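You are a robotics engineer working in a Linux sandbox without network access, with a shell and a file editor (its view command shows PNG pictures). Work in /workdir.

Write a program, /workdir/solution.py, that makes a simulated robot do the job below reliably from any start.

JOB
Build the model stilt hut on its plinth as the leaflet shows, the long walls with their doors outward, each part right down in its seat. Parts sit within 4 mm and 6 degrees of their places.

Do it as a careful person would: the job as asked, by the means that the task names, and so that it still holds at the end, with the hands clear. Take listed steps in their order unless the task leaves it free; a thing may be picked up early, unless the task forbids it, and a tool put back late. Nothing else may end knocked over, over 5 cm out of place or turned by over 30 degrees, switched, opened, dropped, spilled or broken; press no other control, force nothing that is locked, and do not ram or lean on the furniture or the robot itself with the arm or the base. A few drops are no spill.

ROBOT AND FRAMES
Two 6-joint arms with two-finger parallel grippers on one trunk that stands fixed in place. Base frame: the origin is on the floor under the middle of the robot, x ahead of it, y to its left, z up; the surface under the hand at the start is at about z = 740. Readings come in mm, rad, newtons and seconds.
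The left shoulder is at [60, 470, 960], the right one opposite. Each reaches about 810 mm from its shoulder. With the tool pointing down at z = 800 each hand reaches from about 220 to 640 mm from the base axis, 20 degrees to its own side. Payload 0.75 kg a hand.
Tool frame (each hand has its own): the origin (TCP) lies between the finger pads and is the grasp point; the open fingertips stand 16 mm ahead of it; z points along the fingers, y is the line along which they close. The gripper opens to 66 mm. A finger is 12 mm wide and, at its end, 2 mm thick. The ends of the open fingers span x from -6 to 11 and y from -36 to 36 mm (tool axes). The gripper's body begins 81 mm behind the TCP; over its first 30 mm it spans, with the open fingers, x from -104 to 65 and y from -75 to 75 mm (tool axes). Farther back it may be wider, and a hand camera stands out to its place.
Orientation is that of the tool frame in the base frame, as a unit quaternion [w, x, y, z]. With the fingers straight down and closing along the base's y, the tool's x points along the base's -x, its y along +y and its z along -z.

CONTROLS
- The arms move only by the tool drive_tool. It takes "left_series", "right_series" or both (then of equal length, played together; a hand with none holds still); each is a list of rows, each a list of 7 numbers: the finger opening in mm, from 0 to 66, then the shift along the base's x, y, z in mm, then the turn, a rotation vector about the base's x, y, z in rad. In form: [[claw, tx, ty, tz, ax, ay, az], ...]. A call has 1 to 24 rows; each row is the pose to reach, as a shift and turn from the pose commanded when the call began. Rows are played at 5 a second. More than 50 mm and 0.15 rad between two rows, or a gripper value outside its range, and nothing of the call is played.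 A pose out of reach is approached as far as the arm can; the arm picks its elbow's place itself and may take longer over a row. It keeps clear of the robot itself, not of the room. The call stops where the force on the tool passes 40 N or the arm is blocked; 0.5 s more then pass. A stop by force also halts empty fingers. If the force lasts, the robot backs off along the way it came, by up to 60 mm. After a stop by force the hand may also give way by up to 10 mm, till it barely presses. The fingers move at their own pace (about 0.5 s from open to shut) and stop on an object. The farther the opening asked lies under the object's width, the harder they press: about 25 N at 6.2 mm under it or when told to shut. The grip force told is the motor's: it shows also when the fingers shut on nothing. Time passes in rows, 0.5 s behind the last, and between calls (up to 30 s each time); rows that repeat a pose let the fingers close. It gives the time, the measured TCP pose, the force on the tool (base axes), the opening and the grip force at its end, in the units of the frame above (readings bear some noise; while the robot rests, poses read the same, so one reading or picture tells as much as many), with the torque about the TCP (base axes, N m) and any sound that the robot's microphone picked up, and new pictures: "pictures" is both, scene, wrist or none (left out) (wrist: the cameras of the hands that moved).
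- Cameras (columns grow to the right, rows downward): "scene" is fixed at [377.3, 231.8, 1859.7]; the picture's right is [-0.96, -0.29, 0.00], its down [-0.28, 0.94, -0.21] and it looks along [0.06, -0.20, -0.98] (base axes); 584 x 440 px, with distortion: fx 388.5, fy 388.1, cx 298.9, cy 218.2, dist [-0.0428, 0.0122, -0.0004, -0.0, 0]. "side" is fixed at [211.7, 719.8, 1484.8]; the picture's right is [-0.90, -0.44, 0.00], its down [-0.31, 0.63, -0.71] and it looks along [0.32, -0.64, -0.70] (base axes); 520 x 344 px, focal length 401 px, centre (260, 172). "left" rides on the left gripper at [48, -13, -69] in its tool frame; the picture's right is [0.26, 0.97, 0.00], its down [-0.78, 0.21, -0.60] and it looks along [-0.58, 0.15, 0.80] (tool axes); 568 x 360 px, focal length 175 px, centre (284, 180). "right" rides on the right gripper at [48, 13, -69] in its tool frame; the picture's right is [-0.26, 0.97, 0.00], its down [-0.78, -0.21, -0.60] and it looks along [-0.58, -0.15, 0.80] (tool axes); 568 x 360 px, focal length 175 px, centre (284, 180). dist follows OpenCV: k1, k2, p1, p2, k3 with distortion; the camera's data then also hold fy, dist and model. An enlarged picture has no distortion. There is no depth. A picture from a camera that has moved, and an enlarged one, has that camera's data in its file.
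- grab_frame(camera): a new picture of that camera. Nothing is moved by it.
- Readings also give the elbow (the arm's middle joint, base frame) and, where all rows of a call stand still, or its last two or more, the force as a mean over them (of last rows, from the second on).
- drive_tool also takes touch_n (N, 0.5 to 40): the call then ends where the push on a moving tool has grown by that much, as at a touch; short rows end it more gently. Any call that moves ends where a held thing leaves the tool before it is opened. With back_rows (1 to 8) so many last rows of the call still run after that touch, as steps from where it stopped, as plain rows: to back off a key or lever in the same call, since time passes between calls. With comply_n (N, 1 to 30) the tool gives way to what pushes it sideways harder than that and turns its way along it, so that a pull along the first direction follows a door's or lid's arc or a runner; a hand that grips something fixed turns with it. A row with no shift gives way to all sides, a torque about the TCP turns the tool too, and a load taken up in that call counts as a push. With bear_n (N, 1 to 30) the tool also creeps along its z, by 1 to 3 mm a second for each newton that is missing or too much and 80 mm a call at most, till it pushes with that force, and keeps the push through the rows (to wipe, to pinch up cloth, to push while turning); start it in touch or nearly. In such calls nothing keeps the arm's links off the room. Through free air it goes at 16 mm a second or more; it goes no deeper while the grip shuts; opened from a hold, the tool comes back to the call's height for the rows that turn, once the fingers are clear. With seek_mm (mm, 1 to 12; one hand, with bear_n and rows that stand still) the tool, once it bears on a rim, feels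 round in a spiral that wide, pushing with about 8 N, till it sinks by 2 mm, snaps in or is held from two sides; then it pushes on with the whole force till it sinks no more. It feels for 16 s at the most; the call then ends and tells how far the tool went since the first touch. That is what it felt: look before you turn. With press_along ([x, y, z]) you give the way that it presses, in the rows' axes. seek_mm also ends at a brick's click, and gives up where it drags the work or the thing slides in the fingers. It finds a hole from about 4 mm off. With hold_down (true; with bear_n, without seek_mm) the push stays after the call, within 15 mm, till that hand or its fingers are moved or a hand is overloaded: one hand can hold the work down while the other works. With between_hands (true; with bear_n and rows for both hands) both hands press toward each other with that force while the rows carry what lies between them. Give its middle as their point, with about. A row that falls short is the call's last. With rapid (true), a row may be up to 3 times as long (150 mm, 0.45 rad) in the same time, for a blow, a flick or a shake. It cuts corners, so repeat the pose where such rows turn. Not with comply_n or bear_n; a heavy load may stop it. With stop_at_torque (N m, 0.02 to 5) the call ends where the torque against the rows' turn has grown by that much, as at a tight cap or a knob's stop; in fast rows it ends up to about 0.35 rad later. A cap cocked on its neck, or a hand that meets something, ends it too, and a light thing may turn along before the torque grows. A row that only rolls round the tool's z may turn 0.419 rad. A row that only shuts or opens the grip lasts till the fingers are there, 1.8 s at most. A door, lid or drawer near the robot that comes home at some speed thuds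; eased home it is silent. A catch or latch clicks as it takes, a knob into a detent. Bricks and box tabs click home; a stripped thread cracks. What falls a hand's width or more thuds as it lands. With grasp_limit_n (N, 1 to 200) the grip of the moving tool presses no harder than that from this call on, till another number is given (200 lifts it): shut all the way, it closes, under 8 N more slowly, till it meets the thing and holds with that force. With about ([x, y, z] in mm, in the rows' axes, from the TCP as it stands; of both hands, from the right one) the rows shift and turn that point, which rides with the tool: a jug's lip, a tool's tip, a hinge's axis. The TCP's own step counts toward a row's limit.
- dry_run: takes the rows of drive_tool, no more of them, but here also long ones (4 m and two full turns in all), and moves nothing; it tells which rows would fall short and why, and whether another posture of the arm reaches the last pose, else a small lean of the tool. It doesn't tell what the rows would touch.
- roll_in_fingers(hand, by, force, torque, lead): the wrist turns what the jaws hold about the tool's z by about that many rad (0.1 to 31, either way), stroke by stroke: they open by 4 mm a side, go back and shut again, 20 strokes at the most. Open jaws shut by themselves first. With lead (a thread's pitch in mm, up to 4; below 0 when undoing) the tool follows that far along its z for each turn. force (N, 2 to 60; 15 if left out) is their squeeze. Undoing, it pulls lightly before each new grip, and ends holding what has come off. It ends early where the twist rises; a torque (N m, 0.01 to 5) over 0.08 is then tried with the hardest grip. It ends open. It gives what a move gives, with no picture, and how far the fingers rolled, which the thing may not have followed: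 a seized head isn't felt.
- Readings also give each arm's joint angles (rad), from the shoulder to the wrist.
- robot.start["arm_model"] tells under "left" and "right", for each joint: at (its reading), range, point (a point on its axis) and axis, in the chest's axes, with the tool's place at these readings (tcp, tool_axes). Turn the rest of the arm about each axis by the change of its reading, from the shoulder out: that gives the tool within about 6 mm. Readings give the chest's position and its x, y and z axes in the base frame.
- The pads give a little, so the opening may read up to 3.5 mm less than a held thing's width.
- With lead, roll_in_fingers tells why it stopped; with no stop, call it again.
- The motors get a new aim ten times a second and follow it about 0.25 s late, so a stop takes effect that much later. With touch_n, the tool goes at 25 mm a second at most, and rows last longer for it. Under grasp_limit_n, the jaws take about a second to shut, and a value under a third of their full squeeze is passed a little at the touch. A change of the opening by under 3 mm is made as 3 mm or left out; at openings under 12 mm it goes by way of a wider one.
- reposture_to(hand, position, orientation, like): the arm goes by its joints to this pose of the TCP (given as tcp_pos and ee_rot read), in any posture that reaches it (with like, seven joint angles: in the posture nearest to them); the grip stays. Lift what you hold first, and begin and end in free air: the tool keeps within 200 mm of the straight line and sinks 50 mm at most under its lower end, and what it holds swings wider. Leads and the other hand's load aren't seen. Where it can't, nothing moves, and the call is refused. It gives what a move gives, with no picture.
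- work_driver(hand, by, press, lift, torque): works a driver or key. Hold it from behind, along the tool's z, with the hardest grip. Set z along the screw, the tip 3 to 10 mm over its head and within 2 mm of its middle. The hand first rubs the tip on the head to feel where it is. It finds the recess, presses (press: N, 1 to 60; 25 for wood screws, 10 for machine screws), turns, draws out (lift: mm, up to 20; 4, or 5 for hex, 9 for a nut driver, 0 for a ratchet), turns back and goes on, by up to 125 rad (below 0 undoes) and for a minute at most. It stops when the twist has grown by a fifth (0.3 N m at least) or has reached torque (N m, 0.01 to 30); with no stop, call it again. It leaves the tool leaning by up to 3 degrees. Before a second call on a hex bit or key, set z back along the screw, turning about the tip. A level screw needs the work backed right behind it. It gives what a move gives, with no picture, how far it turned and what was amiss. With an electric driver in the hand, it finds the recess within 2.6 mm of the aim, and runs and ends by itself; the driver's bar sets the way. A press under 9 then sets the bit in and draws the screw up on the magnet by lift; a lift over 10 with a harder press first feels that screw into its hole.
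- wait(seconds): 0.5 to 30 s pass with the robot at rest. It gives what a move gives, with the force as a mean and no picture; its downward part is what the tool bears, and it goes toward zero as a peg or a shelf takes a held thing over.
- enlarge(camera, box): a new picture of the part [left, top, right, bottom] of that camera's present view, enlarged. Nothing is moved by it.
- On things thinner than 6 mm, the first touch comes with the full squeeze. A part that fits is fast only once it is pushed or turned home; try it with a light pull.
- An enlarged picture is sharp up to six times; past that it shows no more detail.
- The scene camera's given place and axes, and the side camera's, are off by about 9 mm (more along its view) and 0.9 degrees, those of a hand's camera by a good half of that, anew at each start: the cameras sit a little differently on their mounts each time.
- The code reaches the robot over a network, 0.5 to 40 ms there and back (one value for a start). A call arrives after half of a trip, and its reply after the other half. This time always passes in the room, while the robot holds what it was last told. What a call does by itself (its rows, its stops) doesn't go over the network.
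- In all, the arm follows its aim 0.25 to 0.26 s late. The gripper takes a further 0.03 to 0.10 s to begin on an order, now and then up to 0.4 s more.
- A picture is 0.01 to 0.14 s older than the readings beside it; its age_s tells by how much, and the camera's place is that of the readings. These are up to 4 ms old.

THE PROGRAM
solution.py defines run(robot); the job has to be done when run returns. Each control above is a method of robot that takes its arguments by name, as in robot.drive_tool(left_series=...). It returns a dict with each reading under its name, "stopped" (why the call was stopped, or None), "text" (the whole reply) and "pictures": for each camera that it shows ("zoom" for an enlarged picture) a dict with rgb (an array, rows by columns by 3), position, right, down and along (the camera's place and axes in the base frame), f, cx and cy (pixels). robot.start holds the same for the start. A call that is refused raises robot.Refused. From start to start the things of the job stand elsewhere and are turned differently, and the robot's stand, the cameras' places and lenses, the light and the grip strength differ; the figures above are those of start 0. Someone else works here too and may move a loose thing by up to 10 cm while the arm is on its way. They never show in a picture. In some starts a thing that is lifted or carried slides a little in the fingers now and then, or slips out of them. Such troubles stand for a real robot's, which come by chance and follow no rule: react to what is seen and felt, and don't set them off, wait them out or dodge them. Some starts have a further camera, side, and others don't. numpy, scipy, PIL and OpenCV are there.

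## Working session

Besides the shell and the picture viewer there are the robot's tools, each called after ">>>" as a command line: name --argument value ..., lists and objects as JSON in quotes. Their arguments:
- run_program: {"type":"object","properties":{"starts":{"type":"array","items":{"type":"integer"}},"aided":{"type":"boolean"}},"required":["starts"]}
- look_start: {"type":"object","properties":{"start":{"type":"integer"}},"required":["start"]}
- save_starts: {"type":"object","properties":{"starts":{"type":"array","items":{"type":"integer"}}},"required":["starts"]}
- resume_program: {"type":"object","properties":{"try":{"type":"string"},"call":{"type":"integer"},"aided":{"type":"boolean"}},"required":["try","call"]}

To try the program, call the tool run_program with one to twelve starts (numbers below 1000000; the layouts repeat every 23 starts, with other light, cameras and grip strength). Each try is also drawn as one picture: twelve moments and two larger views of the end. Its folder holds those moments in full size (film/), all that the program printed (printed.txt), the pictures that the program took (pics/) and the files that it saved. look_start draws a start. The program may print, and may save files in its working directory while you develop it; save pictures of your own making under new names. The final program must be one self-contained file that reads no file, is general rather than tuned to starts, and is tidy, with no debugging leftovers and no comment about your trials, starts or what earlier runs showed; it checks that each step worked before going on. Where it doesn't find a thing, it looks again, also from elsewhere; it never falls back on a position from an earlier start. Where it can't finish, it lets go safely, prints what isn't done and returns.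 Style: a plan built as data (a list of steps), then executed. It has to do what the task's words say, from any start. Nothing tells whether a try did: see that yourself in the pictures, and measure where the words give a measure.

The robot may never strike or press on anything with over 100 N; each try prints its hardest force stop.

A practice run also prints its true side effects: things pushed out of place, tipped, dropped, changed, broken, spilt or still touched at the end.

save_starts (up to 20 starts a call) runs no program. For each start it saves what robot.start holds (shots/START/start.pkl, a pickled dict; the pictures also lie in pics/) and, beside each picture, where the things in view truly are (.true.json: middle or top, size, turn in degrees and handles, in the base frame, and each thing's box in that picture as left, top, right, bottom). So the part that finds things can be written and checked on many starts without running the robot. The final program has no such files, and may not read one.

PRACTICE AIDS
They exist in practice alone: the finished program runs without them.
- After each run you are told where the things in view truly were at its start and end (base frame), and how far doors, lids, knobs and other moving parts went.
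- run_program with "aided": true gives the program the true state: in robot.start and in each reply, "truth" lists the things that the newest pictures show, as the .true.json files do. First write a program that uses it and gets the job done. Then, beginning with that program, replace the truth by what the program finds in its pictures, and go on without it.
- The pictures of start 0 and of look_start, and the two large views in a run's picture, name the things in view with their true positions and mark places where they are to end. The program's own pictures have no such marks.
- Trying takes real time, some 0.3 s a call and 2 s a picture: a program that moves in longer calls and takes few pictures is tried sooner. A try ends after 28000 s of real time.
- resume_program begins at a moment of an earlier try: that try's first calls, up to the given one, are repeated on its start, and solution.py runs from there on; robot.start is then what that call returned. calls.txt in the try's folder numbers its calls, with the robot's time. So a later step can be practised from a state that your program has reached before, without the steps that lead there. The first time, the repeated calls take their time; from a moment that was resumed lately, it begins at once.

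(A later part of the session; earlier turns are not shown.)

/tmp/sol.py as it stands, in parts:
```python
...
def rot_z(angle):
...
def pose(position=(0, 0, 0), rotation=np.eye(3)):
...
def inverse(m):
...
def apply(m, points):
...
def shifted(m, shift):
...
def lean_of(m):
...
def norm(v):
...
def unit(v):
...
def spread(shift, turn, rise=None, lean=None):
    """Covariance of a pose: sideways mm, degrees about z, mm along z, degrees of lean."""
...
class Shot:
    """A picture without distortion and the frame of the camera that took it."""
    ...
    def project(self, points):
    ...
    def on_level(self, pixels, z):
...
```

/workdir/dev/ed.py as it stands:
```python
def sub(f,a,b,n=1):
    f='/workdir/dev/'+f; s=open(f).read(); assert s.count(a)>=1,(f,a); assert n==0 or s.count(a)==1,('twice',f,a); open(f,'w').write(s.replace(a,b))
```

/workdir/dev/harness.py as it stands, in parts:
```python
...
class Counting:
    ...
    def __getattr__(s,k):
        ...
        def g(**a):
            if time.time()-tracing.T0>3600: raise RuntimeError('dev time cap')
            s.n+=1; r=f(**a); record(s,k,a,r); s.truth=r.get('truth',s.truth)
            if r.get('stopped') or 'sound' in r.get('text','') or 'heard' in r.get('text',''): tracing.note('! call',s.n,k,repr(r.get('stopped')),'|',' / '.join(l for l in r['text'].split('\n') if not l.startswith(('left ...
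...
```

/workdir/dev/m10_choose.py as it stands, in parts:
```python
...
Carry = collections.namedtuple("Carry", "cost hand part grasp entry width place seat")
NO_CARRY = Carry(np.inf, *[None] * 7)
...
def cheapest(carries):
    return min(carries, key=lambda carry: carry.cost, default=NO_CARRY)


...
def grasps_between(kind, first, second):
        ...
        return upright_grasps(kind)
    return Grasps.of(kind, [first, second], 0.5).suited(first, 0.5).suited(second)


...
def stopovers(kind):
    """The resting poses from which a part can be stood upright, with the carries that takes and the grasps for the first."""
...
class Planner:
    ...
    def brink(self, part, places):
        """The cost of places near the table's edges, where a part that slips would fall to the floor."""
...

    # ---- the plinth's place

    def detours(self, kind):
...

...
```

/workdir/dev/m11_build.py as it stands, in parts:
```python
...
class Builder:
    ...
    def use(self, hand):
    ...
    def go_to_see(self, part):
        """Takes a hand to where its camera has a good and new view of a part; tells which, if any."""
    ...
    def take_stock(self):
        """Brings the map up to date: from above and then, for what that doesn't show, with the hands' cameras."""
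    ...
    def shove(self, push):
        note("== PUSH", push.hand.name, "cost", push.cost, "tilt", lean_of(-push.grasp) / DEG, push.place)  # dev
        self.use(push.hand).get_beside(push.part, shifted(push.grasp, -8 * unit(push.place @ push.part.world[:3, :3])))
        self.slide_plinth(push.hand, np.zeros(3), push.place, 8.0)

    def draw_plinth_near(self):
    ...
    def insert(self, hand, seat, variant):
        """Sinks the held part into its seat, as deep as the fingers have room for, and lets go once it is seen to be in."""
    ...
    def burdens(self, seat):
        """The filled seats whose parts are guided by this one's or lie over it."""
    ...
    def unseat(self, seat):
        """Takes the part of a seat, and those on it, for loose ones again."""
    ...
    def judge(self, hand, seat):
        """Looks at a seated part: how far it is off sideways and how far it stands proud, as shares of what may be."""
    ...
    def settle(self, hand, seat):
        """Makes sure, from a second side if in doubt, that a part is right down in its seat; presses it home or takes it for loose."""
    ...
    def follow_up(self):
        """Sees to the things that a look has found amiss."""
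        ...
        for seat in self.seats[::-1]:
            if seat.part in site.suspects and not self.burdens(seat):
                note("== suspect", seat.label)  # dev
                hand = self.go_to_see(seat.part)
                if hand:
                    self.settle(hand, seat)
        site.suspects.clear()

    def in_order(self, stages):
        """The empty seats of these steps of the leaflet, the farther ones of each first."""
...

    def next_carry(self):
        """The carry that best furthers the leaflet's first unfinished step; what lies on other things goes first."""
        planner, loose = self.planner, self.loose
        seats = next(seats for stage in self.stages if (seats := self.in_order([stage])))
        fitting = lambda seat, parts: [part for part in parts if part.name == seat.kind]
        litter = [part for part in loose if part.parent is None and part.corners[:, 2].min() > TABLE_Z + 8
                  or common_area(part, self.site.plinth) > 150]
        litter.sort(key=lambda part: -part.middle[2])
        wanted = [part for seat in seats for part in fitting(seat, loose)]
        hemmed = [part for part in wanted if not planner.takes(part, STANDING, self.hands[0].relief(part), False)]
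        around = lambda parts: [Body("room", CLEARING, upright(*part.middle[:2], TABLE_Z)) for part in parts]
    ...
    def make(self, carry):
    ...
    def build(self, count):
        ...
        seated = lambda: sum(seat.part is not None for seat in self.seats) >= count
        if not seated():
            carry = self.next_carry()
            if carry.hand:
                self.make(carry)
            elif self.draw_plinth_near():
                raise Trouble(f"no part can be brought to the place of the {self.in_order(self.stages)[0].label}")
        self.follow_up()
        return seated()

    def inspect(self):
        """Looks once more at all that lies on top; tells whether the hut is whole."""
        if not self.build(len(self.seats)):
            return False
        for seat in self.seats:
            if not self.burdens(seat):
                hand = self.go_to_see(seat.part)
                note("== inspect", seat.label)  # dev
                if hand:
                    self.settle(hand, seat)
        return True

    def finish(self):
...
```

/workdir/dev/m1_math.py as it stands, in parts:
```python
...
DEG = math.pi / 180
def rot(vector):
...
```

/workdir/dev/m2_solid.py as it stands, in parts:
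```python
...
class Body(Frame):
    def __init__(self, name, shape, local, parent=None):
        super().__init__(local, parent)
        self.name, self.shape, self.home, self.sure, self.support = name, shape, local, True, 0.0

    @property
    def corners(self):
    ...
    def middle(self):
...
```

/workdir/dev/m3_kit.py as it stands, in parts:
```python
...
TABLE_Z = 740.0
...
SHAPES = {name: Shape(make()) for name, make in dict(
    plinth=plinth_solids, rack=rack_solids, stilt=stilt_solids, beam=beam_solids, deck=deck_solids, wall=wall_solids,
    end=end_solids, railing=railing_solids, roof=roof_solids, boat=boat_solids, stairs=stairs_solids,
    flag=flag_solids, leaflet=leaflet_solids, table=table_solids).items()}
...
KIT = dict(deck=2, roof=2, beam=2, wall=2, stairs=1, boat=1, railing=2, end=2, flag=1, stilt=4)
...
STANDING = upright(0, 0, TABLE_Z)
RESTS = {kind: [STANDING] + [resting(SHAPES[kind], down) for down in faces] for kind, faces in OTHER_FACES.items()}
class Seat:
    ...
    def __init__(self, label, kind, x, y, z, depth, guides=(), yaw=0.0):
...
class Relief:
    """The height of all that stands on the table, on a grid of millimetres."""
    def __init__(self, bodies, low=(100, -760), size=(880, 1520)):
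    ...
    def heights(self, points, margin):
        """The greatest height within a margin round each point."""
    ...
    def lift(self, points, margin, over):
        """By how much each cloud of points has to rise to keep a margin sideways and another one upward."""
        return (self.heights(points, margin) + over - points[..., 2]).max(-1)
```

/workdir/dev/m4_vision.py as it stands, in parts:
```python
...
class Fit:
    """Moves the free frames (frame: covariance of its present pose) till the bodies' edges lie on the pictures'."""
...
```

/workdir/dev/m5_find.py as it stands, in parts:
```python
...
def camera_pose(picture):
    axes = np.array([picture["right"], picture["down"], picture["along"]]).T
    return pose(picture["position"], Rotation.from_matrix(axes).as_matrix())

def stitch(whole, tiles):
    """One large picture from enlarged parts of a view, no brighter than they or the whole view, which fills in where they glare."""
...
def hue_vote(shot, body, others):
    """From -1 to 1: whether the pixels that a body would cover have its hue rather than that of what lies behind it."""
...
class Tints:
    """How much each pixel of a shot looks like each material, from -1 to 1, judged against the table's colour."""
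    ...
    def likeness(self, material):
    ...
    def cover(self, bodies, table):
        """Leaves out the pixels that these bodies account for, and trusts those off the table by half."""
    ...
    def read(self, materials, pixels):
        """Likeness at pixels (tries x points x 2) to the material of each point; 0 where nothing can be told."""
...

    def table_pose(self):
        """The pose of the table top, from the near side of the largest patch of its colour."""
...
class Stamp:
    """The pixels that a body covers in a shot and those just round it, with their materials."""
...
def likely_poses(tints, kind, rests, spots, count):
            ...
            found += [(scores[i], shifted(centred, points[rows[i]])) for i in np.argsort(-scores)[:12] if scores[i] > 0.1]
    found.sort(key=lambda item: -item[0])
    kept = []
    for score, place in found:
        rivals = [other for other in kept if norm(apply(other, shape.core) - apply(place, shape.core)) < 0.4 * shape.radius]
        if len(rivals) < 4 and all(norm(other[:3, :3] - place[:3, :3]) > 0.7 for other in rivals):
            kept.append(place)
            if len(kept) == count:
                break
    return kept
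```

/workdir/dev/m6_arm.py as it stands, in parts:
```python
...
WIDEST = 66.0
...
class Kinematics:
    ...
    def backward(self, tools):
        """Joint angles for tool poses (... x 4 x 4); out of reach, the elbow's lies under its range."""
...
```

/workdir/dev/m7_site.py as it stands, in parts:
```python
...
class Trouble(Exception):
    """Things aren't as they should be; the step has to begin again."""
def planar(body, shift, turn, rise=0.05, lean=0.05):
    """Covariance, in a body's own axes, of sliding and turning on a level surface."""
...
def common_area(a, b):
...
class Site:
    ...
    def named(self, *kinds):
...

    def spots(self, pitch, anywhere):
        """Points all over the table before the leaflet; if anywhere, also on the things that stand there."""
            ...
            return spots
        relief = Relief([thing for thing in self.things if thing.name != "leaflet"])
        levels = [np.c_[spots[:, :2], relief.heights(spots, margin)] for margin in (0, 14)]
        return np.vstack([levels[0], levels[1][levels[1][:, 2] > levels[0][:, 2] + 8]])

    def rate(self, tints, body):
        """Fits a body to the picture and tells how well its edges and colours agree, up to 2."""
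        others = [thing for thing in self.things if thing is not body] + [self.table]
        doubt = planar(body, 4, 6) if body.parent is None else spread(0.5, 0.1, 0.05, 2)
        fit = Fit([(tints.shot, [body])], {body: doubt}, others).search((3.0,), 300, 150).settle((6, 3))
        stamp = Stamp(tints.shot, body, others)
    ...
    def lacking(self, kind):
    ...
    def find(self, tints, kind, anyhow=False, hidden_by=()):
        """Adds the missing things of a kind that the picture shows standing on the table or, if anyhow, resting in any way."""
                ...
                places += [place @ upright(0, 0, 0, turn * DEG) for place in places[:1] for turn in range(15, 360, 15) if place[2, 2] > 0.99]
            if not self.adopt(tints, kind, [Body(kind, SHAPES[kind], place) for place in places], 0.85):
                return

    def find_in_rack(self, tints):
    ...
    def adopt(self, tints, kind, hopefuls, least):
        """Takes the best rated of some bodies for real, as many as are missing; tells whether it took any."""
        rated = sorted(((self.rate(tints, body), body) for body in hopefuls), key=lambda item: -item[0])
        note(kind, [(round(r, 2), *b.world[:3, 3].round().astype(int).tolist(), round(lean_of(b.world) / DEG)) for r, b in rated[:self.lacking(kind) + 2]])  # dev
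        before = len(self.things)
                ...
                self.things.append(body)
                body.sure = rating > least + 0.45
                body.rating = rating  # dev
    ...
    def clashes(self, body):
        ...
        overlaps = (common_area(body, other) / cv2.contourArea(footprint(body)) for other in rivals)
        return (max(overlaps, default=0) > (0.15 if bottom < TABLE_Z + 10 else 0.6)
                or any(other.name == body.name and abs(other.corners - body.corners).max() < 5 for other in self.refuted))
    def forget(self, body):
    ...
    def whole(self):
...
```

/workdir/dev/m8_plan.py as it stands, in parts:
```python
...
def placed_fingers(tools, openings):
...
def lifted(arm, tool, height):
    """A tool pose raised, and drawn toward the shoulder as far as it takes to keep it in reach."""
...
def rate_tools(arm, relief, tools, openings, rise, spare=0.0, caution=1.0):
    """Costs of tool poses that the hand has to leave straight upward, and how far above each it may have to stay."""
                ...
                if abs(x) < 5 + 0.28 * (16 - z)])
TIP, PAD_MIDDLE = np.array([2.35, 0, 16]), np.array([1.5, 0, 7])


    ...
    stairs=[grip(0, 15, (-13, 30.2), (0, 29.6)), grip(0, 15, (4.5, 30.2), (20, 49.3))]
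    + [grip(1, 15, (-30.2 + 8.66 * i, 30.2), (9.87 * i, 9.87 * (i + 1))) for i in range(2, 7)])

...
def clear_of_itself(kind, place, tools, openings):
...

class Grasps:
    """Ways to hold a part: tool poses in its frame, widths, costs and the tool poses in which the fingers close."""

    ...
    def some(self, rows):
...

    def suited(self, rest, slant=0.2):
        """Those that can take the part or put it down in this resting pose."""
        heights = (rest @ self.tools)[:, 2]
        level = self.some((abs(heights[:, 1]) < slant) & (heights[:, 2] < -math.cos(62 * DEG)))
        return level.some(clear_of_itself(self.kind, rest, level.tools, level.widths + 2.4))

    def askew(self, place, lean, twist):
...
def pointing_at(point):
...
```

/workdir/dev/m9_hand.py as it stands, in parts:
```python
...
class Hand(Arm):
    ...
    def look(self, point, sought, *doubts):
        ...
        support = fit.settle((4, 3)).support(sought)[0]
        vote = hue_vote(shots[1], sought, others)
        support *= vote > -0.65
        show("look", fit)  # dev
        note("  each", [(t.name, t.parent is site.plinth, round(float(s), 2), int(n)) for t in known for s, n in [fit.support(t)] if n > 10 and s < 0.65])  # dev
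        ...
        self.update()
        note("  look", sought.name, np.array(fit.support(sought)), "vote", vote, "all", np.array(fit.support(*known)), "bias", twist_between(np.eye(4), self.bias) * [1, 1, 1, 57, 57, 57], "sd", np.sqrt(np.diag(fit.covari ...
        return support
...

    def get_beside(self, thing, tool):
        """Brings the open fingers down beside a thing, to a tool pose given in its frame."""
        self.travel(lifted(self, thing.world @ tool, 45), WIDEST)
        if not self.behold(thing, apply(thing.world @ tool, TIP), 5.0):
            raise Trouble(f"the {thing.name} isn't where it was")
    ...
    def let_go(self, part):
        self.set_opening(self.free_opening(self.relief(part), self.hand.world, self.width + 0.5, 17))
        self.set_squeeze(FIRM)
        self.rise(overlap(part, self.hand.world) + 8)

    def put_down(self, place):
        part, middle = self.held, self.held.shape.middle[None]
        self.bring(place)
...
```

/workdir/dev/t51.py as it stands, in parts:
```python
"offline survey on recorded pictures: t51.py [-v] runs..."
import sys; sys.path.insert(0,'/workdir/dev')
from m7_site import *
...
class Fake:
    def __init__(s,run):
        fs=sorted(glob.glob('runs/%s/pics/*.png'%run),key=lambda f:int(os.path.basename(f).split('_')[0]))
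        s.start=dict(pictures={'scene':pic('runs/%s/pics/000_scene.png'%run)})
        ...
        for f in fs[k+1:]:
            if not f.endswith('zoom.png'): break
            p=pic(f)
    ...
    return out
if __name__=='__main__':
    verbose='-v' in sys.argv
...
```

View /workdir/v/a.jpg

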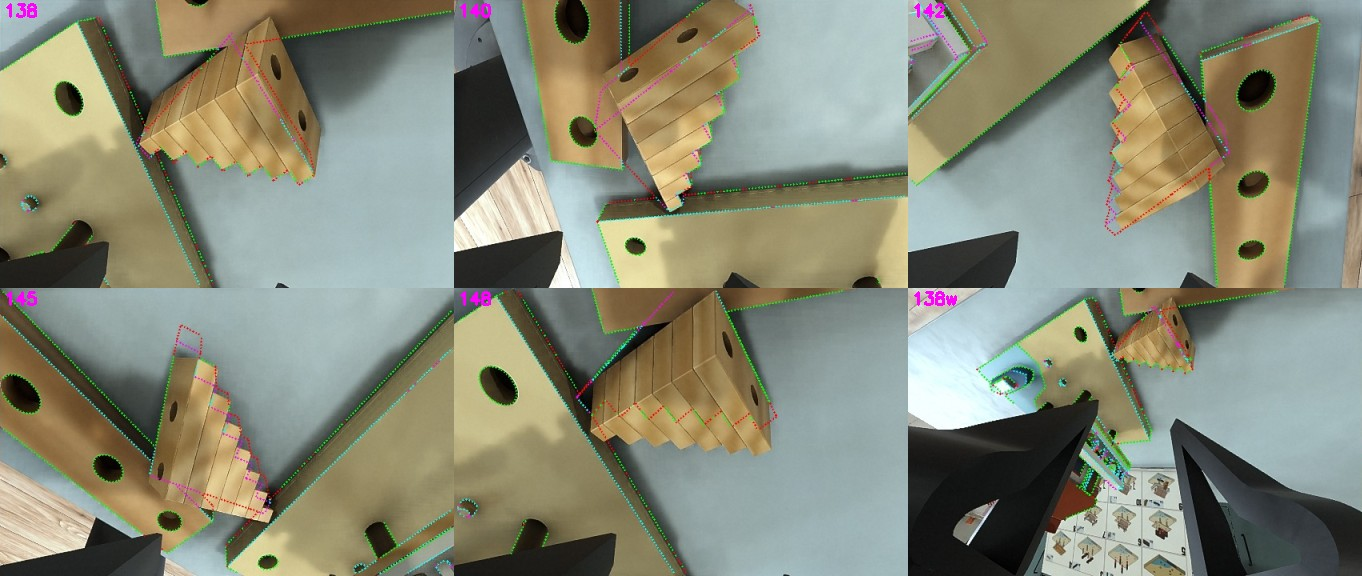

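```bash
cd /workdir; cat > /tmp/e.py <<'EOF'
import sys; sys.path.insert(0,'/workdir/dev')
from ed import sub
sub('m5_find.py','''    found.sort(key=lambda item: -item[0])
    kept = []
    for score, place in found:
        rivals = [other for other in kept if norm(apply(other, shape.core) - apply(place, shape.core)) < 0.4 * shape.radius]
        if len(rivals) < 4 and all(norm(other[:3, :3] - place[:3, :3]) > 0.7 for other in rivals):
            kept.append(place)
            if len(kept) == count:
                break
    return kept
''','''    return distinct(found, shape, count, 4)


def distinct(scored, shape, count, crowd):
    """So many of the best scored poses, no two alike and no more than a crowd at one spot."""
    kept = []
    for _, place in sorted(scored, key=lambda item: -item[0]):
        rivals = [other for other in kept if norm(apply(other, shape.core) - apply(place, shape.core)) < 0.4 * shape.radius]
        if len(rivals) < crowd and all(norm(other[:3, :3] - place[:3, :3]) > 0.7 for other in rivals):
            kept.append(place)
            if len(kept) == count:
                break
    return kept


def tumbled_poses(tints, kind, relief, count):
    """The poses whose colours fit best, of a thing that leans or lies at any angle on a relief."""
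    shot, shape, random = tints.shot, SHAPES[kind], np.random.default_rng(0)
    shifts = np.mgrid[-12:13:3, -12:13:3].reshape(2, -1).T * shot.f / tints.distance

    def let_down(rotation, pixel):
        points, level = (shape.start - shape.centre) @ rotation.T, TABLE_Z + 25
        for _ in range(2):
            level += relief.lift(shot.on_level(pixel, level) + points - 3 * unit(points * (1, 1, 0)), 0, 0)
        return pose(shot.on_level(pixel, level)[0] - rotation @ shape.centre, rotation)

    def tried(rotation, pixel):
        stamp = Stamp(shot, Body(kind, shape, let_down(rotation, pixel)), count=200)
        scores = stamp.scores(tints, stamp.anchor + shifts)
        place = let_down(rotation, pixel + shifts[scores.argmax()])
        return scores.max() - relief.overhang(shape, place) / 60, place

    found = [tried(rotation, pixel) for pixel in tints.patches(shape) for rotation in Rotation.random(600, random).as_matrix()]
    for width in (12 * DEG, 6 * DEG):
        found += [tried(rot(turn) @ place[:3, :3], shot.project(apply(place, shape.centre)))
                  for place in distinct(found, shape, count, count) for turn in random.normal(0, width, (20, 3))]
    return distinct(found, shape, count, count)
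''')
sub('m5_find.py','''    def table_pose(self):''','''    def patches(self, shape):
        """The middles of the two largest patches of a shape's colour that nothing accounts for."""
        like = cv2.blur(self.likeness(shape.solids[0].material) * self.open * (self.open > 0.5), (3, 3)) > 0.4
        _, _, stats, middles = cv2.connectedComponentsWithStats(cv2.morphologyEx(like.astype(np.uint8), cv2.MORPH_CLOSE, np.ones((5, 5))))
        areas = stats[1:, cv2.CC_STAT_AREA] * (self.step * self.distance / self.shot.f) ** 2
        return [(middles[1 + i] + 0.5) * self.step - 0.5 for i in np.argsort(-areas)[:2] if areas[i] > max(120, 0.3 * areas.max())]

    def table_pose(self):''')
sub('m3_kit.py','''        return (self.heights(points, margin) + over - points[..., 2]).max(-1)
''','''        return (self.heights(points, margin) + over - points[..., 2]).max(-1)

    def overhang(self, shape, place):
        """How far the weight of a shape at a place hangs outside the points at which it is borne."""
        points = apply(place, shape.start)
        gaps = points[:, 2] - self.heights(points, 4)
        borne = cv2.convexHull(points[gaps < max(gaps.min(), 0) + 5, :2].astype(np.float32))
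        return max(-cv2.pointPolygonTest(borne, apply(place, shape.centre)[:2].tolist(), True), 0)
''')
sub('m7_site.py','''    def rate(self, tints, body):
        """Fits a body to the picture and tells how well its edges and colours agree, up to 2."""
        others = [thing for thing in self.things if thing is not body] + [self.table]
        doubt = planar(body, 4, 6) if body.parent is None else spread(0.5, 0.1, 0.05, 2)
''','''    def rate(self, tints, body):
        """Fits a body to the picture and tells how well its edges and colours agree, up to 2."""
        others = [thing for thing in self.things if thing is not body] + [self.table]
        doubt = planar(body, 4, 6, *(1, 7) * body.tumbled) if body.parent is None else spread(0.5, 0.1, 0.05, 2)
''')
sub('m2_solid.py','''        self.name, self.shape, self.home, self.sure, self.support = name, shape, local, True, 0.0
''','''        self.name, self.shape, self.home = name, shape, local
        self.sure, self.tumbled, self.support, self.vote = True, tumbled, 0.0, 0.0
''')
sub('m2_solid.py','''    def __init__(self, name, shape, local, parent=None):
        super().__init__(local, parent)''','''    def __init__(self, name, shape, local, parent=None, tumbled=False):
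        super().__init__(local, parent)''')
EOF
python3 /tmp/e.py
cat > dev/t54.py <<'EOF'
"tumbled search on a recorded panorama: t54.py run step kind firstcall [hand]"
import sys; sys.path.insert(0,'/workdir/dev')
from t43 import *
from t51 import pic
import glob,os
Body.tumbled=False; Body.vote=0.0
def panorama(run,call):
    fs=sorted(glob.glob('runs/%s/pics/*.png'%run),key=lambda f:int(os.path.basename(f).split('_')[0]))
    k=next(i for i,f in enumerate(fs) if int(os.path.basename(f).split('_')[0])==call); whole=pic(fs[k]); tiles=[]
    for f in fs[k+1:]:
        p=pic(f)
        if not f.endswith('zoom.png') or p['position']!=whole['position']: break
        tiles.append(p)
    return stitch(whole,tiles)
if __name__=='__main__':
    run,step,kind,call=sys.argv[1],int(sys.argv[2]),sys.argv[3],int(sys.argv[4])
    b=ck(run,step); s=b.site
    for t in s.named(kind):
        if t.parent is not s.plinth: s.forget(t)
    tints=Tints(Shot(panorama(run,call),s.scene),1.1*(s.scene.world[2,3]-TABLE_Z))
    tints.cover(s.things,s.table); t0=time.time()
    print(tints.patches(SHAPES[kind]))
    P=tumbled_poses(tints,kind,Relief([t for t in s.things if t.name!='leaflet']),16); print('t',time.time()-t0)
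    B=[Body(kind,SHAPES[kind],p,tumbled=True) for p in P]
    R=sorted(((s.rate(tints,x),i,x) for i,x in enumerate(B)),key=lambda z:-z[0]); print('t',time.time()-t0); ims=[]
    for r,i,x in R[:8]:
        print(round(r,2),i,x.middle.round(),x.world[2,:3].round(2),round(x.corners[:,2].min()))
        im=tracing.draw(Fit([(tints.shot,[x])],{},s.things+[s.table]).settle((3,)).outlines[0],3); c=(tints.shot.project(R[0][2].middle)*3).astype(int)
        ims.append(np.pad(im,((170,170),(170,170),(0,0)))[c[1]:c[1]+340,c[0]:c[0]+340])
    cv2.imwrite('v/a.jpg',np.vstack([np.hstack(ims[:4]),np.hstack(ims[4:8])])[...,::-1])
EOF
python3 dev/t54.py 048_start55 23 stairs 1047
```

```text
Traceback (most recent call last):
  File "/workdir/dev/t54.py", line 20, in <module>
    tints=Tints(Shot(panorama(run,call),s.scene),1.1*(s.scene.world[2,3]-TABLE_Z))
                     ~~~~~~~~^^^^^^^^^^
  File "/workdir/dev/t54.py", line 9, in panorama
    k=next(i for i,f in enumerate(fs) if int(os.path.basename(f).split('_')[0])==call); whole=pic(fs[k]); tiles=[]
StopIteration
```

```bash
cd /workdir; ls runs/048_start55/pics | grep -E "scene.png" | sort -n | tr '\n' ' '; ls runs/048_start55/pics | grep png | sort -n | awk -F_ '$1>1020 && $1<1080' | tr '\n' ' '; grep -n "grab_frame" runs/048_start55/calls.txt | tail -50 | head -5
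```

```text
000_scene.png 003_scene.png 060_scene.png 163_scene.png 209_scene.png 1097_scene.png 1205_scene.png 1310_scene.png 1323_scene.png 1336_scene.png 1349_scene.png 1362_scene.png 1375_scene.png 1024_right.png 1025_zoom.png 1029_right.png 1030_zoom.png 1034_right.png 1035_zoom.png 1045_right.png 1046_zoom.png 1050_right.png 1051_zoom.png 1063_right.png 1064_zoom.png 1068_right.png 1069_zoom.png 1073_left.png 1074_zoom.png 1078_left.png 1079_zoom.png 1090:1090 1189.2 s grab_frame
1091:1091 1189.4 s grab_frame
1098:1098 1202.4 s grab_frame
1099:1099 1202.6 s grab_frame
1103:1103 1209.3 s grab_frame
```

```bash
cd /workdir; python3 dev/t54.py 048_start55 23 stairs 1097
```

```text
[array([1186.82,  867.  ]), array([388.5 , 595.54])]
t 2.827232837677002
t 3.3513286113739014
1.65 0 [434. 110. 756.] [ 0.88  0.35 -0.32] 739
1.44 1 [432. 110. 758.] [-0.76  0.5  -0.42] 742
1.42 2 [433. 110. 758.] [ 0.67  0.61 -0.42] 740
1.39 5 [428.  96. 785.] [-0.49  0.25  0.83] 741
1.35 4 [427.  98. 782.] [-0.4   0.19  0.9 ] 739
1.06 11 [412. 101. 786.] [-0.15  0.81  0.57] 740
1.02 10 [426.  95. 787.] [ 0.37 -0.45 -0.81] 740
0.91 3 [424.  95. 780.] [ 0.24 -0.94 -0.24] 740
```

View /workdir/v/a.jpg

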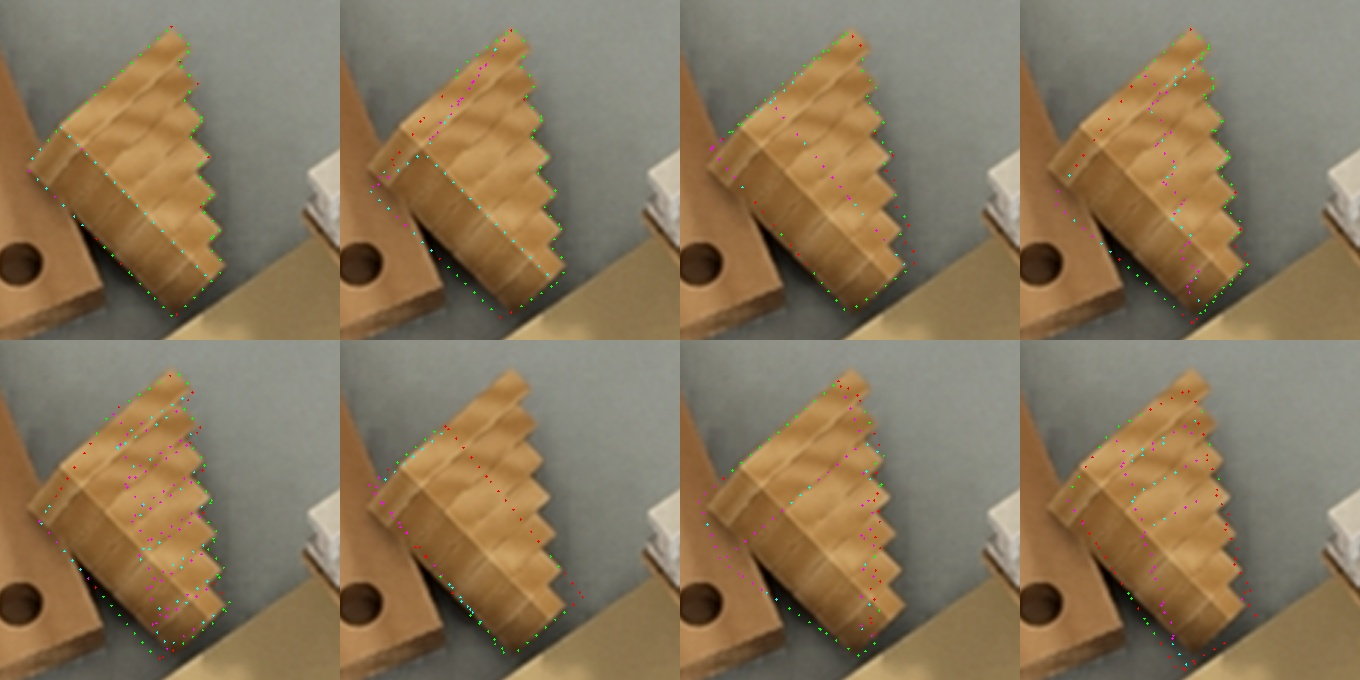

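```bash
cd /workdir; cat > /tmp/e.py <<'EOF'
import sys; sys.path.insert(0,'/workdir/dev')
from ed import sub
# tumbled in find
sub('m7_site.py','''            if not self.adopt(tints, kind, [Body(kind, SHAPES[kind], place) for place in places], 0.85):
                return
''','''            hopefuls = [Body(kind, SHAPES[kind], place) for place in places]
            if anyhow:
                hopefuls += [Body(kind, SHAPES[kind], place, tumbled=True) for place in tumbled_poses(tints, kind, self.ground(), 14)]
            if not self.adopt(tints, kind, hopefuls, 0.85):
                return
''')
sub('m7_site.py','''        relief = Relief([thing for thing in self.things if thing.name != "leaflet"])
        levels''','''        relief = self.ground()
        levels''')
sub('m7_site.py','''    def spots(self, pitch, anywhere):''','''    def ground(self):
        return Relief([thing for thing in self.things if thing.name != "leaflet"])

    def spots(self, pitch, anywhere):''')
sub('m7_site.py','''        rated = sorted(((self.rate(tints, body), body) for body in hopefuls), key=lambda item: -item[0])
        note(kind, [(round(r, 2), *b.world[:3, 3].round().astype(int).tolist(), round(lean_of(b.world) / DEG)) for r, b in rated[:self.lacking(kind) + 2]])  # dev''',
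'''        rated = sorted(((self.rate(tints, body) - 0.12 * body.tumbled, body) for body in hopefuls), key=lambda item: -item[0])
        note(kind, [(round(float(r), 2), *b.middle.round().astype(int).tolist(), round(lean_of(b.world) / DEG), "rT"[b.tumbled]) for r, b in rated[:self.lacking(kind) + 2]])  # dev''')
sub('m7_site.py','''body.sure = rating > least + 0.45''','''body.sure = rating > least + 0.45 and not body.tumbled''')
sub('m7_site.py','''        return (max(overlaps, default=0) > (0.15 if bottom < TABLE_Z + 10 else 0.6)''','''        return (max(overlaps, default=0) > (0.15 if bottom < TABLE_Z + 10 and not body.tumbled else 0.6)''')
# stairs
sub('m8_plan.py','''(9.87 * i, 9.87 * (i + 1))) for i in range(2, 7)])''','''(9.87 * i + 2.5, 9.87 * (i + 1))) for i in range(2, 7)])''')
# flag
sub('m8_plan.py','''class Grasps:
''','''def under_pennant(place, tools, openings):
    """Whether the fingers pass under the pennant of a flagpole at a place, and are free to rise once they are drawn back."""
    pennant = SHAPES["flag"].solids[-1]
    apart = (placed_fingers(tools, openings) @ pennant.normals.T - pennant.offsets).max(-1).min(-1)
    return (apart > 6) & clear_of_itself("flag", place, tools @ DRAWN_BACK, openings)


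class Grasps:
''')
sub('m8_plan.py','''TIP, PAD_MIDDLE = np.array([2.35, 0, 16]), np.array([1.5, 0, 7])
''','''TIP, PAD_MIDDLE, DRAWN_BACK = np.array([2.35, 0, 16]), np.array([1.5, 0, 7]), pose((0, 0, -45))
''')
sub('m8_plan.py','''    def suited(self, rest, slant=0.2):
        """Those that can take the part or put it down in this resting pose."""
        heights = (rest @ self.tools)[:, 2]
        level = self.some((abs(heights[:, 1]) < slant) & (heights[:, 2] < -math.cos(62 * DEG)))
        return level.some(clear_of_itself(self.kind, rest, level.tools, level.widths + 2.4))
''','''    def suited(self, rest, slant=0.2, back_out=False):
        """Those that can take the part or put it down in this resting pose, leaving it upward or, if they may, backward."""
        heights = (rest @ self.tools)[:, 2]
        level = self.some((abs(heights[:, 1]) < slant) & (heights[:, 2] < -math.cos(62 * DEG)))
        clear = clear_of_itself(self.kind, rest, level.tools, level.widths + 2.4)
        return level.some(clear | (back_out and under_pennant(rest, level.tools, level.widths + 17)))
''')
sub('m10_choose.py','''.suited(first, 0.5).suited(second)''','''.suited(first, 0.5).suited(second, 0.2, kind == "flag" and second is STANDING)''')
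sub('m9_hand.py','''        self.set_squeeze(FIRM)
        self.rise(overlap(part, self.hand.world) + 8)
''','''        self.set_squeeze(FIRM)
        if part.name == "flag" and not clear_of_itself("flag", part.world, (inverse(part.world) @ self.hand.world)[None], [self.width])[0]:
            self.move(self.hand.world @ DRAWN_BACK, learn=False)
        self.rise(overlap(part, self.hand.world) + 8)
''')
# vote
sub('m9_hand.py','''        vote = hue_vote(shots[1], sought, others)
        support *= vote > -0.65
''','''        sought.vote = hue_vote(shots[1], sought, others)
        support *= sought.vote > -0.65
''')
sub('m9_hand.py','''"vote", vote,''','''"vote", sought.vote,''')
sub('m9_hand.py','''    def get_beside(self, thing, tool):
        """Brings the open fingers down beside a thing, to a tool pose given in its frame."""
        self.travel(lifted(self, thing.world @ tool, 45), WIDEST)
''','''    def get_beside(self, thing, tool, opening):
        """Brings the fingers down beside a thing, to a tool pose given in its frame."""
        self.travel(lifted(self, thing.world @ tool, 45), opening)
''')
sub('m11_build.py','''shifted(push.grasp, -8 * unit(push.place @ push.part.world[:3, :3])))''','''shifted(push.grasp, -8 * unit(push.place @ push.part.world[:3, :3])), WIDEST)''')
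sub('m11_build.py','''            if seat.part in site.suspects and not self.burdens(seat):
                note("== suspect", seat.label)  # dev
                hand = self.go_to_see(seat.part)
                if hand:
                    self.settle(hand, seat)
        site.suspects.clear()
''','''            if seat.part in site.suspects:
                note("== suspect", seat.label)  # dev
                self.verify(seat)
        site.suspects.clear()

    def verify(self, seat):
        """Goes to look at a seated part; one that lies under others only has to be there."""
        hand = self.go_to_see(seat.part)
        if hand and not self.burdens(seat):
            self.settle(hand, seat)
        elif hand and np.isinf(self.judge(hand, seat)[0]) and seat.part.vote < -0.3:
            self.unseat(seat)
            raise Trouble(f"the {seat.label} has left its seat")
''')
sub('m11_build.py','''            if not self.burdens(seat):
                hand = self.go_to_see(seat.part)
                note("== inspect", seat.label)  # dev
                if hand:
                    self.settle(hand, seat)
        return True
''','''            if not self.burdens(seat):
                note("== inspect", seat.label)  # dev
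                self.verify(seat)
        self.follow_up()
        return True
''')
sub('m11_build.py','''        if not seated():
            carry = self.next_carry()
            if carry.hand:
                self.make(carry)
            elif self.draw_plinth_near():
''','''        self.follow_up()
        if not seated():
            carry = self.next_carry()
            if carry.hand:
                self.make(carry)
            elif not self.rake() and self.draw_plinth_near():
''')
sub('m11_build.py','''    def next_carry(self):
        """The carry that best furthers the leaflet's first unfinished step; what lies on other things goes first."""
        planner, loose = self.planner, self.loose
        seats = next(seats for stage in self.stages if (seats := self.in_order([stage])))
        fitting = lambda seat, parts: [part for part in parts if part.name == seat.kind]
        litter = [part for part in loose if part.parent is None and part.corners[:, 2].min() > TABLE_Z + 8
                  or common_area(part, self.site.plinth) > 150]
        litter.sort(key=lambda part: -part.middle[2])
        wanted = [part for seat in seats for part in fitting(seat, loose)]
''','''    def due(self):
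        """The empty seats of the leaflet's first unfinished step, the parts for them, and the parts that lie on other things."""
        seats = next(seats for stage in self.stages if (seats := self.in_order([stage])))
        litter = [part for part in self.loose if part.parent is None and part.corners[:, 2].min() > TABLE_Z + 8
                  or common_area(part, self.site.plinth) > 150]
        return seats, [part for part in self.loose if part.name in {seat.kind for seat in seats}], sorted(litter, key=lambda part: -part.middle[2])

    def rake(self):
        """Strokes a part that is due, but can't be carried off, to where there is more room; tells whether there was one."""
        _, wanted, litter = self.due()
        stroke = cheapest(self.planner.stroke(part) for part in litter + wanted if part.parent is None and not self.planner.aside(part).hand)
        if stroke.hand:
            note("== RAKE", stroke.part.name, stroke.hand.name, "cost", stroke.cost, stroke.place)  # dev
            self.use(stroke.hand).get_beside(stroke.part, stroke.grasp, stroke.width)
            stroke.hand.haul(stroke.place)
            stroke.hand.move(shifted(stroke.hand.hand.world, -8 * unit(stroke.place)), learn=False)
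            stroke.hand.rise(60)
            self.site.forget(stroke.part)
            self.take_stock()
        return stroke.hand is not None

    def next_carry(self):
        """The carry that best furthers the leaflet's first unfinished step; what lies on other things goes first."""
        planner, loose, (seats, wanted, litter) = self.planner, self.loose, self.due()
        fitting = lambda seat, parts: [part for part in parts if part.name == seat.kind]
''')
sub('m10_choose.py','''    # ---- the plinth's place
''','''    def stroke(self, part):
        """The best stroke of the fingertips that pushes a part along to where there is room."""
        with_it, without, strokes = self.hands[0].relief(), self.hands[0].relief(part), []
        points, centre = apply(part.world, part.shape.start), apply(part.world, part.shape.centre)
        for heading, length in itertools.product(range(0, 360, 20), (35, 70)):
            along, aside, _ = ((points - centre) @ rot_z(heading * DEG)).T
            way, met = rot_z(heading * DEG)[:, 0], abs(aside) < 10
            start, shift = centre + (along[met].min(initial=0) - 14) * way, (length + 14) * way
            start[2] = without.heights(np.linspace(start, start + shift, 30), 7).max() + 5
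            if start[2] > points[met, 2].max(initial=0) - 4 or without.lift(points + np.linspace(8 * way, length * way, 8)[:, None], 0, 0).max() > 3:
                continue
            tools, openings = pointing_at(start), np.full(len(POINTINGS), 10.0)
            after = np.mean([(without.heights(points + length * way, margin) > TABLE_Z).mean() for margin in (0, 12, 28)])
            after = 10 * after + 2 * self.brink(part, shifted(part.world, length * way)[None])[0] + self.whim * self.random.random()
            for hand in self.hands:
                costs = rate_tools(hand, with_it, tools, openings, 45)[0]
                for share in (0.5, 1.0) if np.isfinite(costs).any() else ():
                    costs += rate_tools(hand, without, pose(share * shift) @ tools, openings, 45)[0]
                strokes.append(Carry(costs.min() + after, hand, part, inverse(part.world) @ tools[costs.argmin()], None, 10.0, shift, None))
        return cheapest(strokes)

    # ---- the plinth's place
''')
sub('m10_choose.py','''    return min(carries, key=lambda carry: carry.cost, default=NO_CARRY)''','''    return min([NO_CARRY, *carries], key=lambda carry: carry.cost)''')
# chaos
sub('harness.py','''            s.n+=1; r=f(**a); record''','''            s.n+=1; r=spoil(s,k,f,a) or f(**a); record''')
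s=open('/workdir/dev/harness.py').read()
s+='''
def spoil(s,k,f,a):
    "practice only: lets go of a carried part in mid-travel, as a slip does"
    c=s.__dict__.get('chaos')
    if not c or k!='drive_tool': return None
    key=next(x for x in a if x.endswith('_series')); h=next(h for h in s.builder.hands if key.startswith(h.name)); rows=a[key]
    if not h.held or sys._getframe(5).f_code.co_name!='travel' or len(rows)<9 or np.linalg.norm(rows[-1][1:3])<70: return None
    rnd=np.random.default_rng(int(h.reply['t']*10)+s.n+c.get('seed',0))
    if rnd.random()>c.get(h.held.name,c['p']): return None
    i=int(rnd.integers(3,min(13,len(rows)-4))); rows=[list(r) for r in rows[:i+4]]
    for r in rows[i:]: r[0]=min(66,h.width+14)
    f(**{key:rows}); s.n+=1
    r=f(**{key:[[0,0,0,0,0,0,0]]*3}); r['stopped']='CHAOS '+h.held.name
    return r
import sys, numpy as np
'''
open('/workdir/dev/harness.py','w').write(s)
EOF
python3 /tmp/e.py
cat > dev/t55.py <<'EOF'
import sys; sys.path.insert(0,'/workdir/dev')
from t54 import *
for k in KIT: print(k,len(RESTS[k]),[(r[2,:3].round(1).tolist(),c,len(g)) for r,c,g in stopovers(k)])
run='048_start55'; b=ck(run,23); s=b.site
for t in s.named('stairs'): s.forget(t)
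tints=Tints(Shot(panorama(run,1097),s.scene),1.1*(s.scene.world[2,3]-TABLE_Z))
s.find(tints,'stairs',True); part=s.named('stairs')[0]
t0=time.time(); c=b.next_carry(); print(c.cost,c.hand and c.hand.name,c.part and c.part.name,c.place,time.time()-t0)
t0=time.time(); c=b.planner.stroke(part); print(c.cost,c.hand and c.hand.name,c.place,c.hand and part.world@c.grasp,time.time()-t0)
EOF
python3 dev/t55.py
```

```text
deck 2 [([0.0, 0.0, 1.0], 0, 232)]
roof 5 [([0.0, 0.0, 1.0], 0, 606), ([-1.0, 0.0, 0.0], 1, 10), ([1.0, 0.0, 0.0], 1, 10)]
beam 5 [([0.0, 0.0, 1.0], 0, 424), ([-0.0, -1.0, 0.0], 1, 8), ([0.0, 1.0, 0.0], 1, 8), ([-1.0, 0.0, 0.0], 2, 8), ([1.0, 0.0, 0.0], 2, 8)]
wall 5 [([0.0, 0.0, 1.0], 0, 544), ([-1.0, 0.0, 0.0], 1, 19), ([1.0, 0.0, 0.0], 1, 19), ([-0.0, -1.0, 0.0], 2, 15), ([0.0, 1.0, 0.0], 2, 8)]
stairs 5 [([0.0, 0.0, 1.0], 0, 1098), ([-1.0, 0.0, 0.0], 1, 9), ([1.0, 0.0, 0.0], 1, 9), ([-0.0, -1.0, 0.0], 1, 18)]
boat 4 [([0.0, 0.0, 1.0], 0, 170), ([-0.0, -1.0, 0.0], 1, 5), ([0.0, 1.0, 0.0], 1, 5)]
railing 6 [([0.0, 0.0, 1.0], 0, 436), ([-0.0, -1.0, 0.0], 1, 18), ([0.0, 1.0, 0.0], 1, 18), ([-1.0, 0.0, -0.1], 2, 7), ([1.0, 0.0, -0.1], 2, 8), ([-0.0, 0.0, -1.0], 2, 18)]
end 6 [([0.0, 0.0, 1.0], 0, 456), ([-1.0, 0.0, 0.0], 1, 7), ([1.0, 0.0, 0.0], 1, 7), ([-0.0, -1.0, 0.0], 1, 17), ([0.0, 1.0, 0.0], 1, 17), ([-0.0, 0.0, -1.0], 2, 7)]
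flag 6 [([0.0, 0.0, 1.0], 0, 226), ([0.2, 1.0, 0.0], 1, 18), ([-0.6, 0.8, -0.0], 1, 13), ([-1.0, 0.0, 0.0], 1, 15), ([-0.6, -0.8, -0.0], 1, 13), ([0.2, -1.0, 0.0], 1, 18)]
stilt 2 [([0.0, 0.0, 1.0], 0, 1416), ([-1.0, 0.0, 0.0], 1, 19)]
stairs [(1.51, 434, 110, 756, 107, 'T'), (1.48, 432, 110, 759, 114, 'T'), (1.32, 432, 110, 758, 115, 'T')]
inf None None None 1.3062870502471924
0.4782613957087162 left [64.35 53.99  0.  ] [[ -0.97   0.     0.26 387.03]
 [ -0.     1.     0.    86.43]
 [ -0.26  -0.    -0.97 778.78]
 [  0.     0.     0.     1.  ]] 1.1841909885406494
```

```bash
cd /workdir; cat >> dev/harness.py <<'EOF'
import m2_solid; m2_solid.Body.tumbled=False; m2_solid.Body.vote=0.0
EOF
echo '{"run":"048_start55","step":23}' > dev/cfg.json
```

```text
(no output)
```

>>> resume_program --try "048_start55" --call 1019

```text
start 55: the program ran to its end; ended at 1576 s after 433 calls; force stops 0; side effects: none; picture: runs/049_start55/film.png
truly, at the start (base frame, mm): hut plinth middle [577.0, -20.0, 755.0], turned -90.0 degrees; dark stilt middle [399.0, 255.0, 782.0], turned -97.0 degrees; dark stilt middle [393.0, 209.0, 782.0], turned -97.0 degrees; dark stilt middle [387.0, 164.0, 782.0], turned -97.0 degrees; dark stilt middle [381.0, 118.0, 782.0], turned -97.0 degrees; dark beam middle [402.0, -38.0, 754.0], turned -152.0 degrees; deck board middle [698.0, 241.0, 747.0], turned -168.0 degrees; long wall middle [404.0, -246.0, 768.0], turned -74.0 degrees; white end wall middle [673.0, -226.0, 764.0], turned -42.0 degrees; roof half middle [558.0, -403.0, 762.0], turned -144.0 degrees; white railing middle [455.0, -320.0, 756.0], turned -3.0 degrees; dark beam middle [523.0, 293.0, 754.0], turned 155.0 degrees; deck board middle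 [671.0, 400.0, 747.0], turned -35.0 degrees; long wall middle [507.0, -238.0, 768.0], turned -109.0 degrees; white end wall middle [575.0, -269.0, 764.0], turned -144.0 degrees; roof half middle [673.0, -363.0, 762.0], turned -5.0 degrees
truly, at the end (base frame, mm): hut plinth middle [492.0, -33.0, 755.0], turned -84.0 degrees; dark stilt middle [556.0, 21.0, 784.0], turned -27.0 degrees; dark stilt middle [482.0, -72.0, 784.0], turned -39.0 degrees; dark stilt middle [473.0, 12.0, 784.0], turned -23.0 degrees; dark stilt middle [565.0, -63.0, 784.0], turned -147.0 degrees; dark beam middle [524.0, -67.0, 826.0], turned 96.0 degrees; deck board middle [491.0, -28.0, 833.0], turned 96.0 degrees; long wall middle [546.0, -22.0, 862.0], turned 96.0 degrees; white end wall middle [516.0, 17.0, 858.0], turned -84.0 degrees; roof half middle [522.0, -53.0, 906.0], turned -84.0 degrees; white railing middle [528.0, -104.0, 850.0], turned 96.0 degrees; dark beam middle [515.0, 17.0, 826.0], turned -84.0 degrees; deck board middle [548.0, -22.0, 833.0], turned -84.0 degrees; long wall middle [493.0, -28.0, 862.0], turned -84.0 degrees; white end wall middle [524.0, -66.0, 858.0], turned -84.0 degrees; roof half middle [517.0, 4.0, 906.0], turned 97.0 degrees
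seat part 18 (stairs): the stairs has slipped out of the fingers
seat part 18 (stairs): no part can be brought to the place of the stairs
seat part 18 (stairs): no part can be brought to the place of the stairs
seat part 18 (stairs): no part can be brought to the place of the stairs
seat part 18 (stairs): no part can be brought to the place of the stairs
seat part 18 (stairs): no part can be brought to the place of the stairs
seat part 18 (stairs): no part can be brought to the place of the stairs
seat part 18 (stairs): no part can be brought to the place of the stairs
seat part 18 (stairs): no part can be brought to the place of the stairs
gave up seat part 18 (stairs)
```

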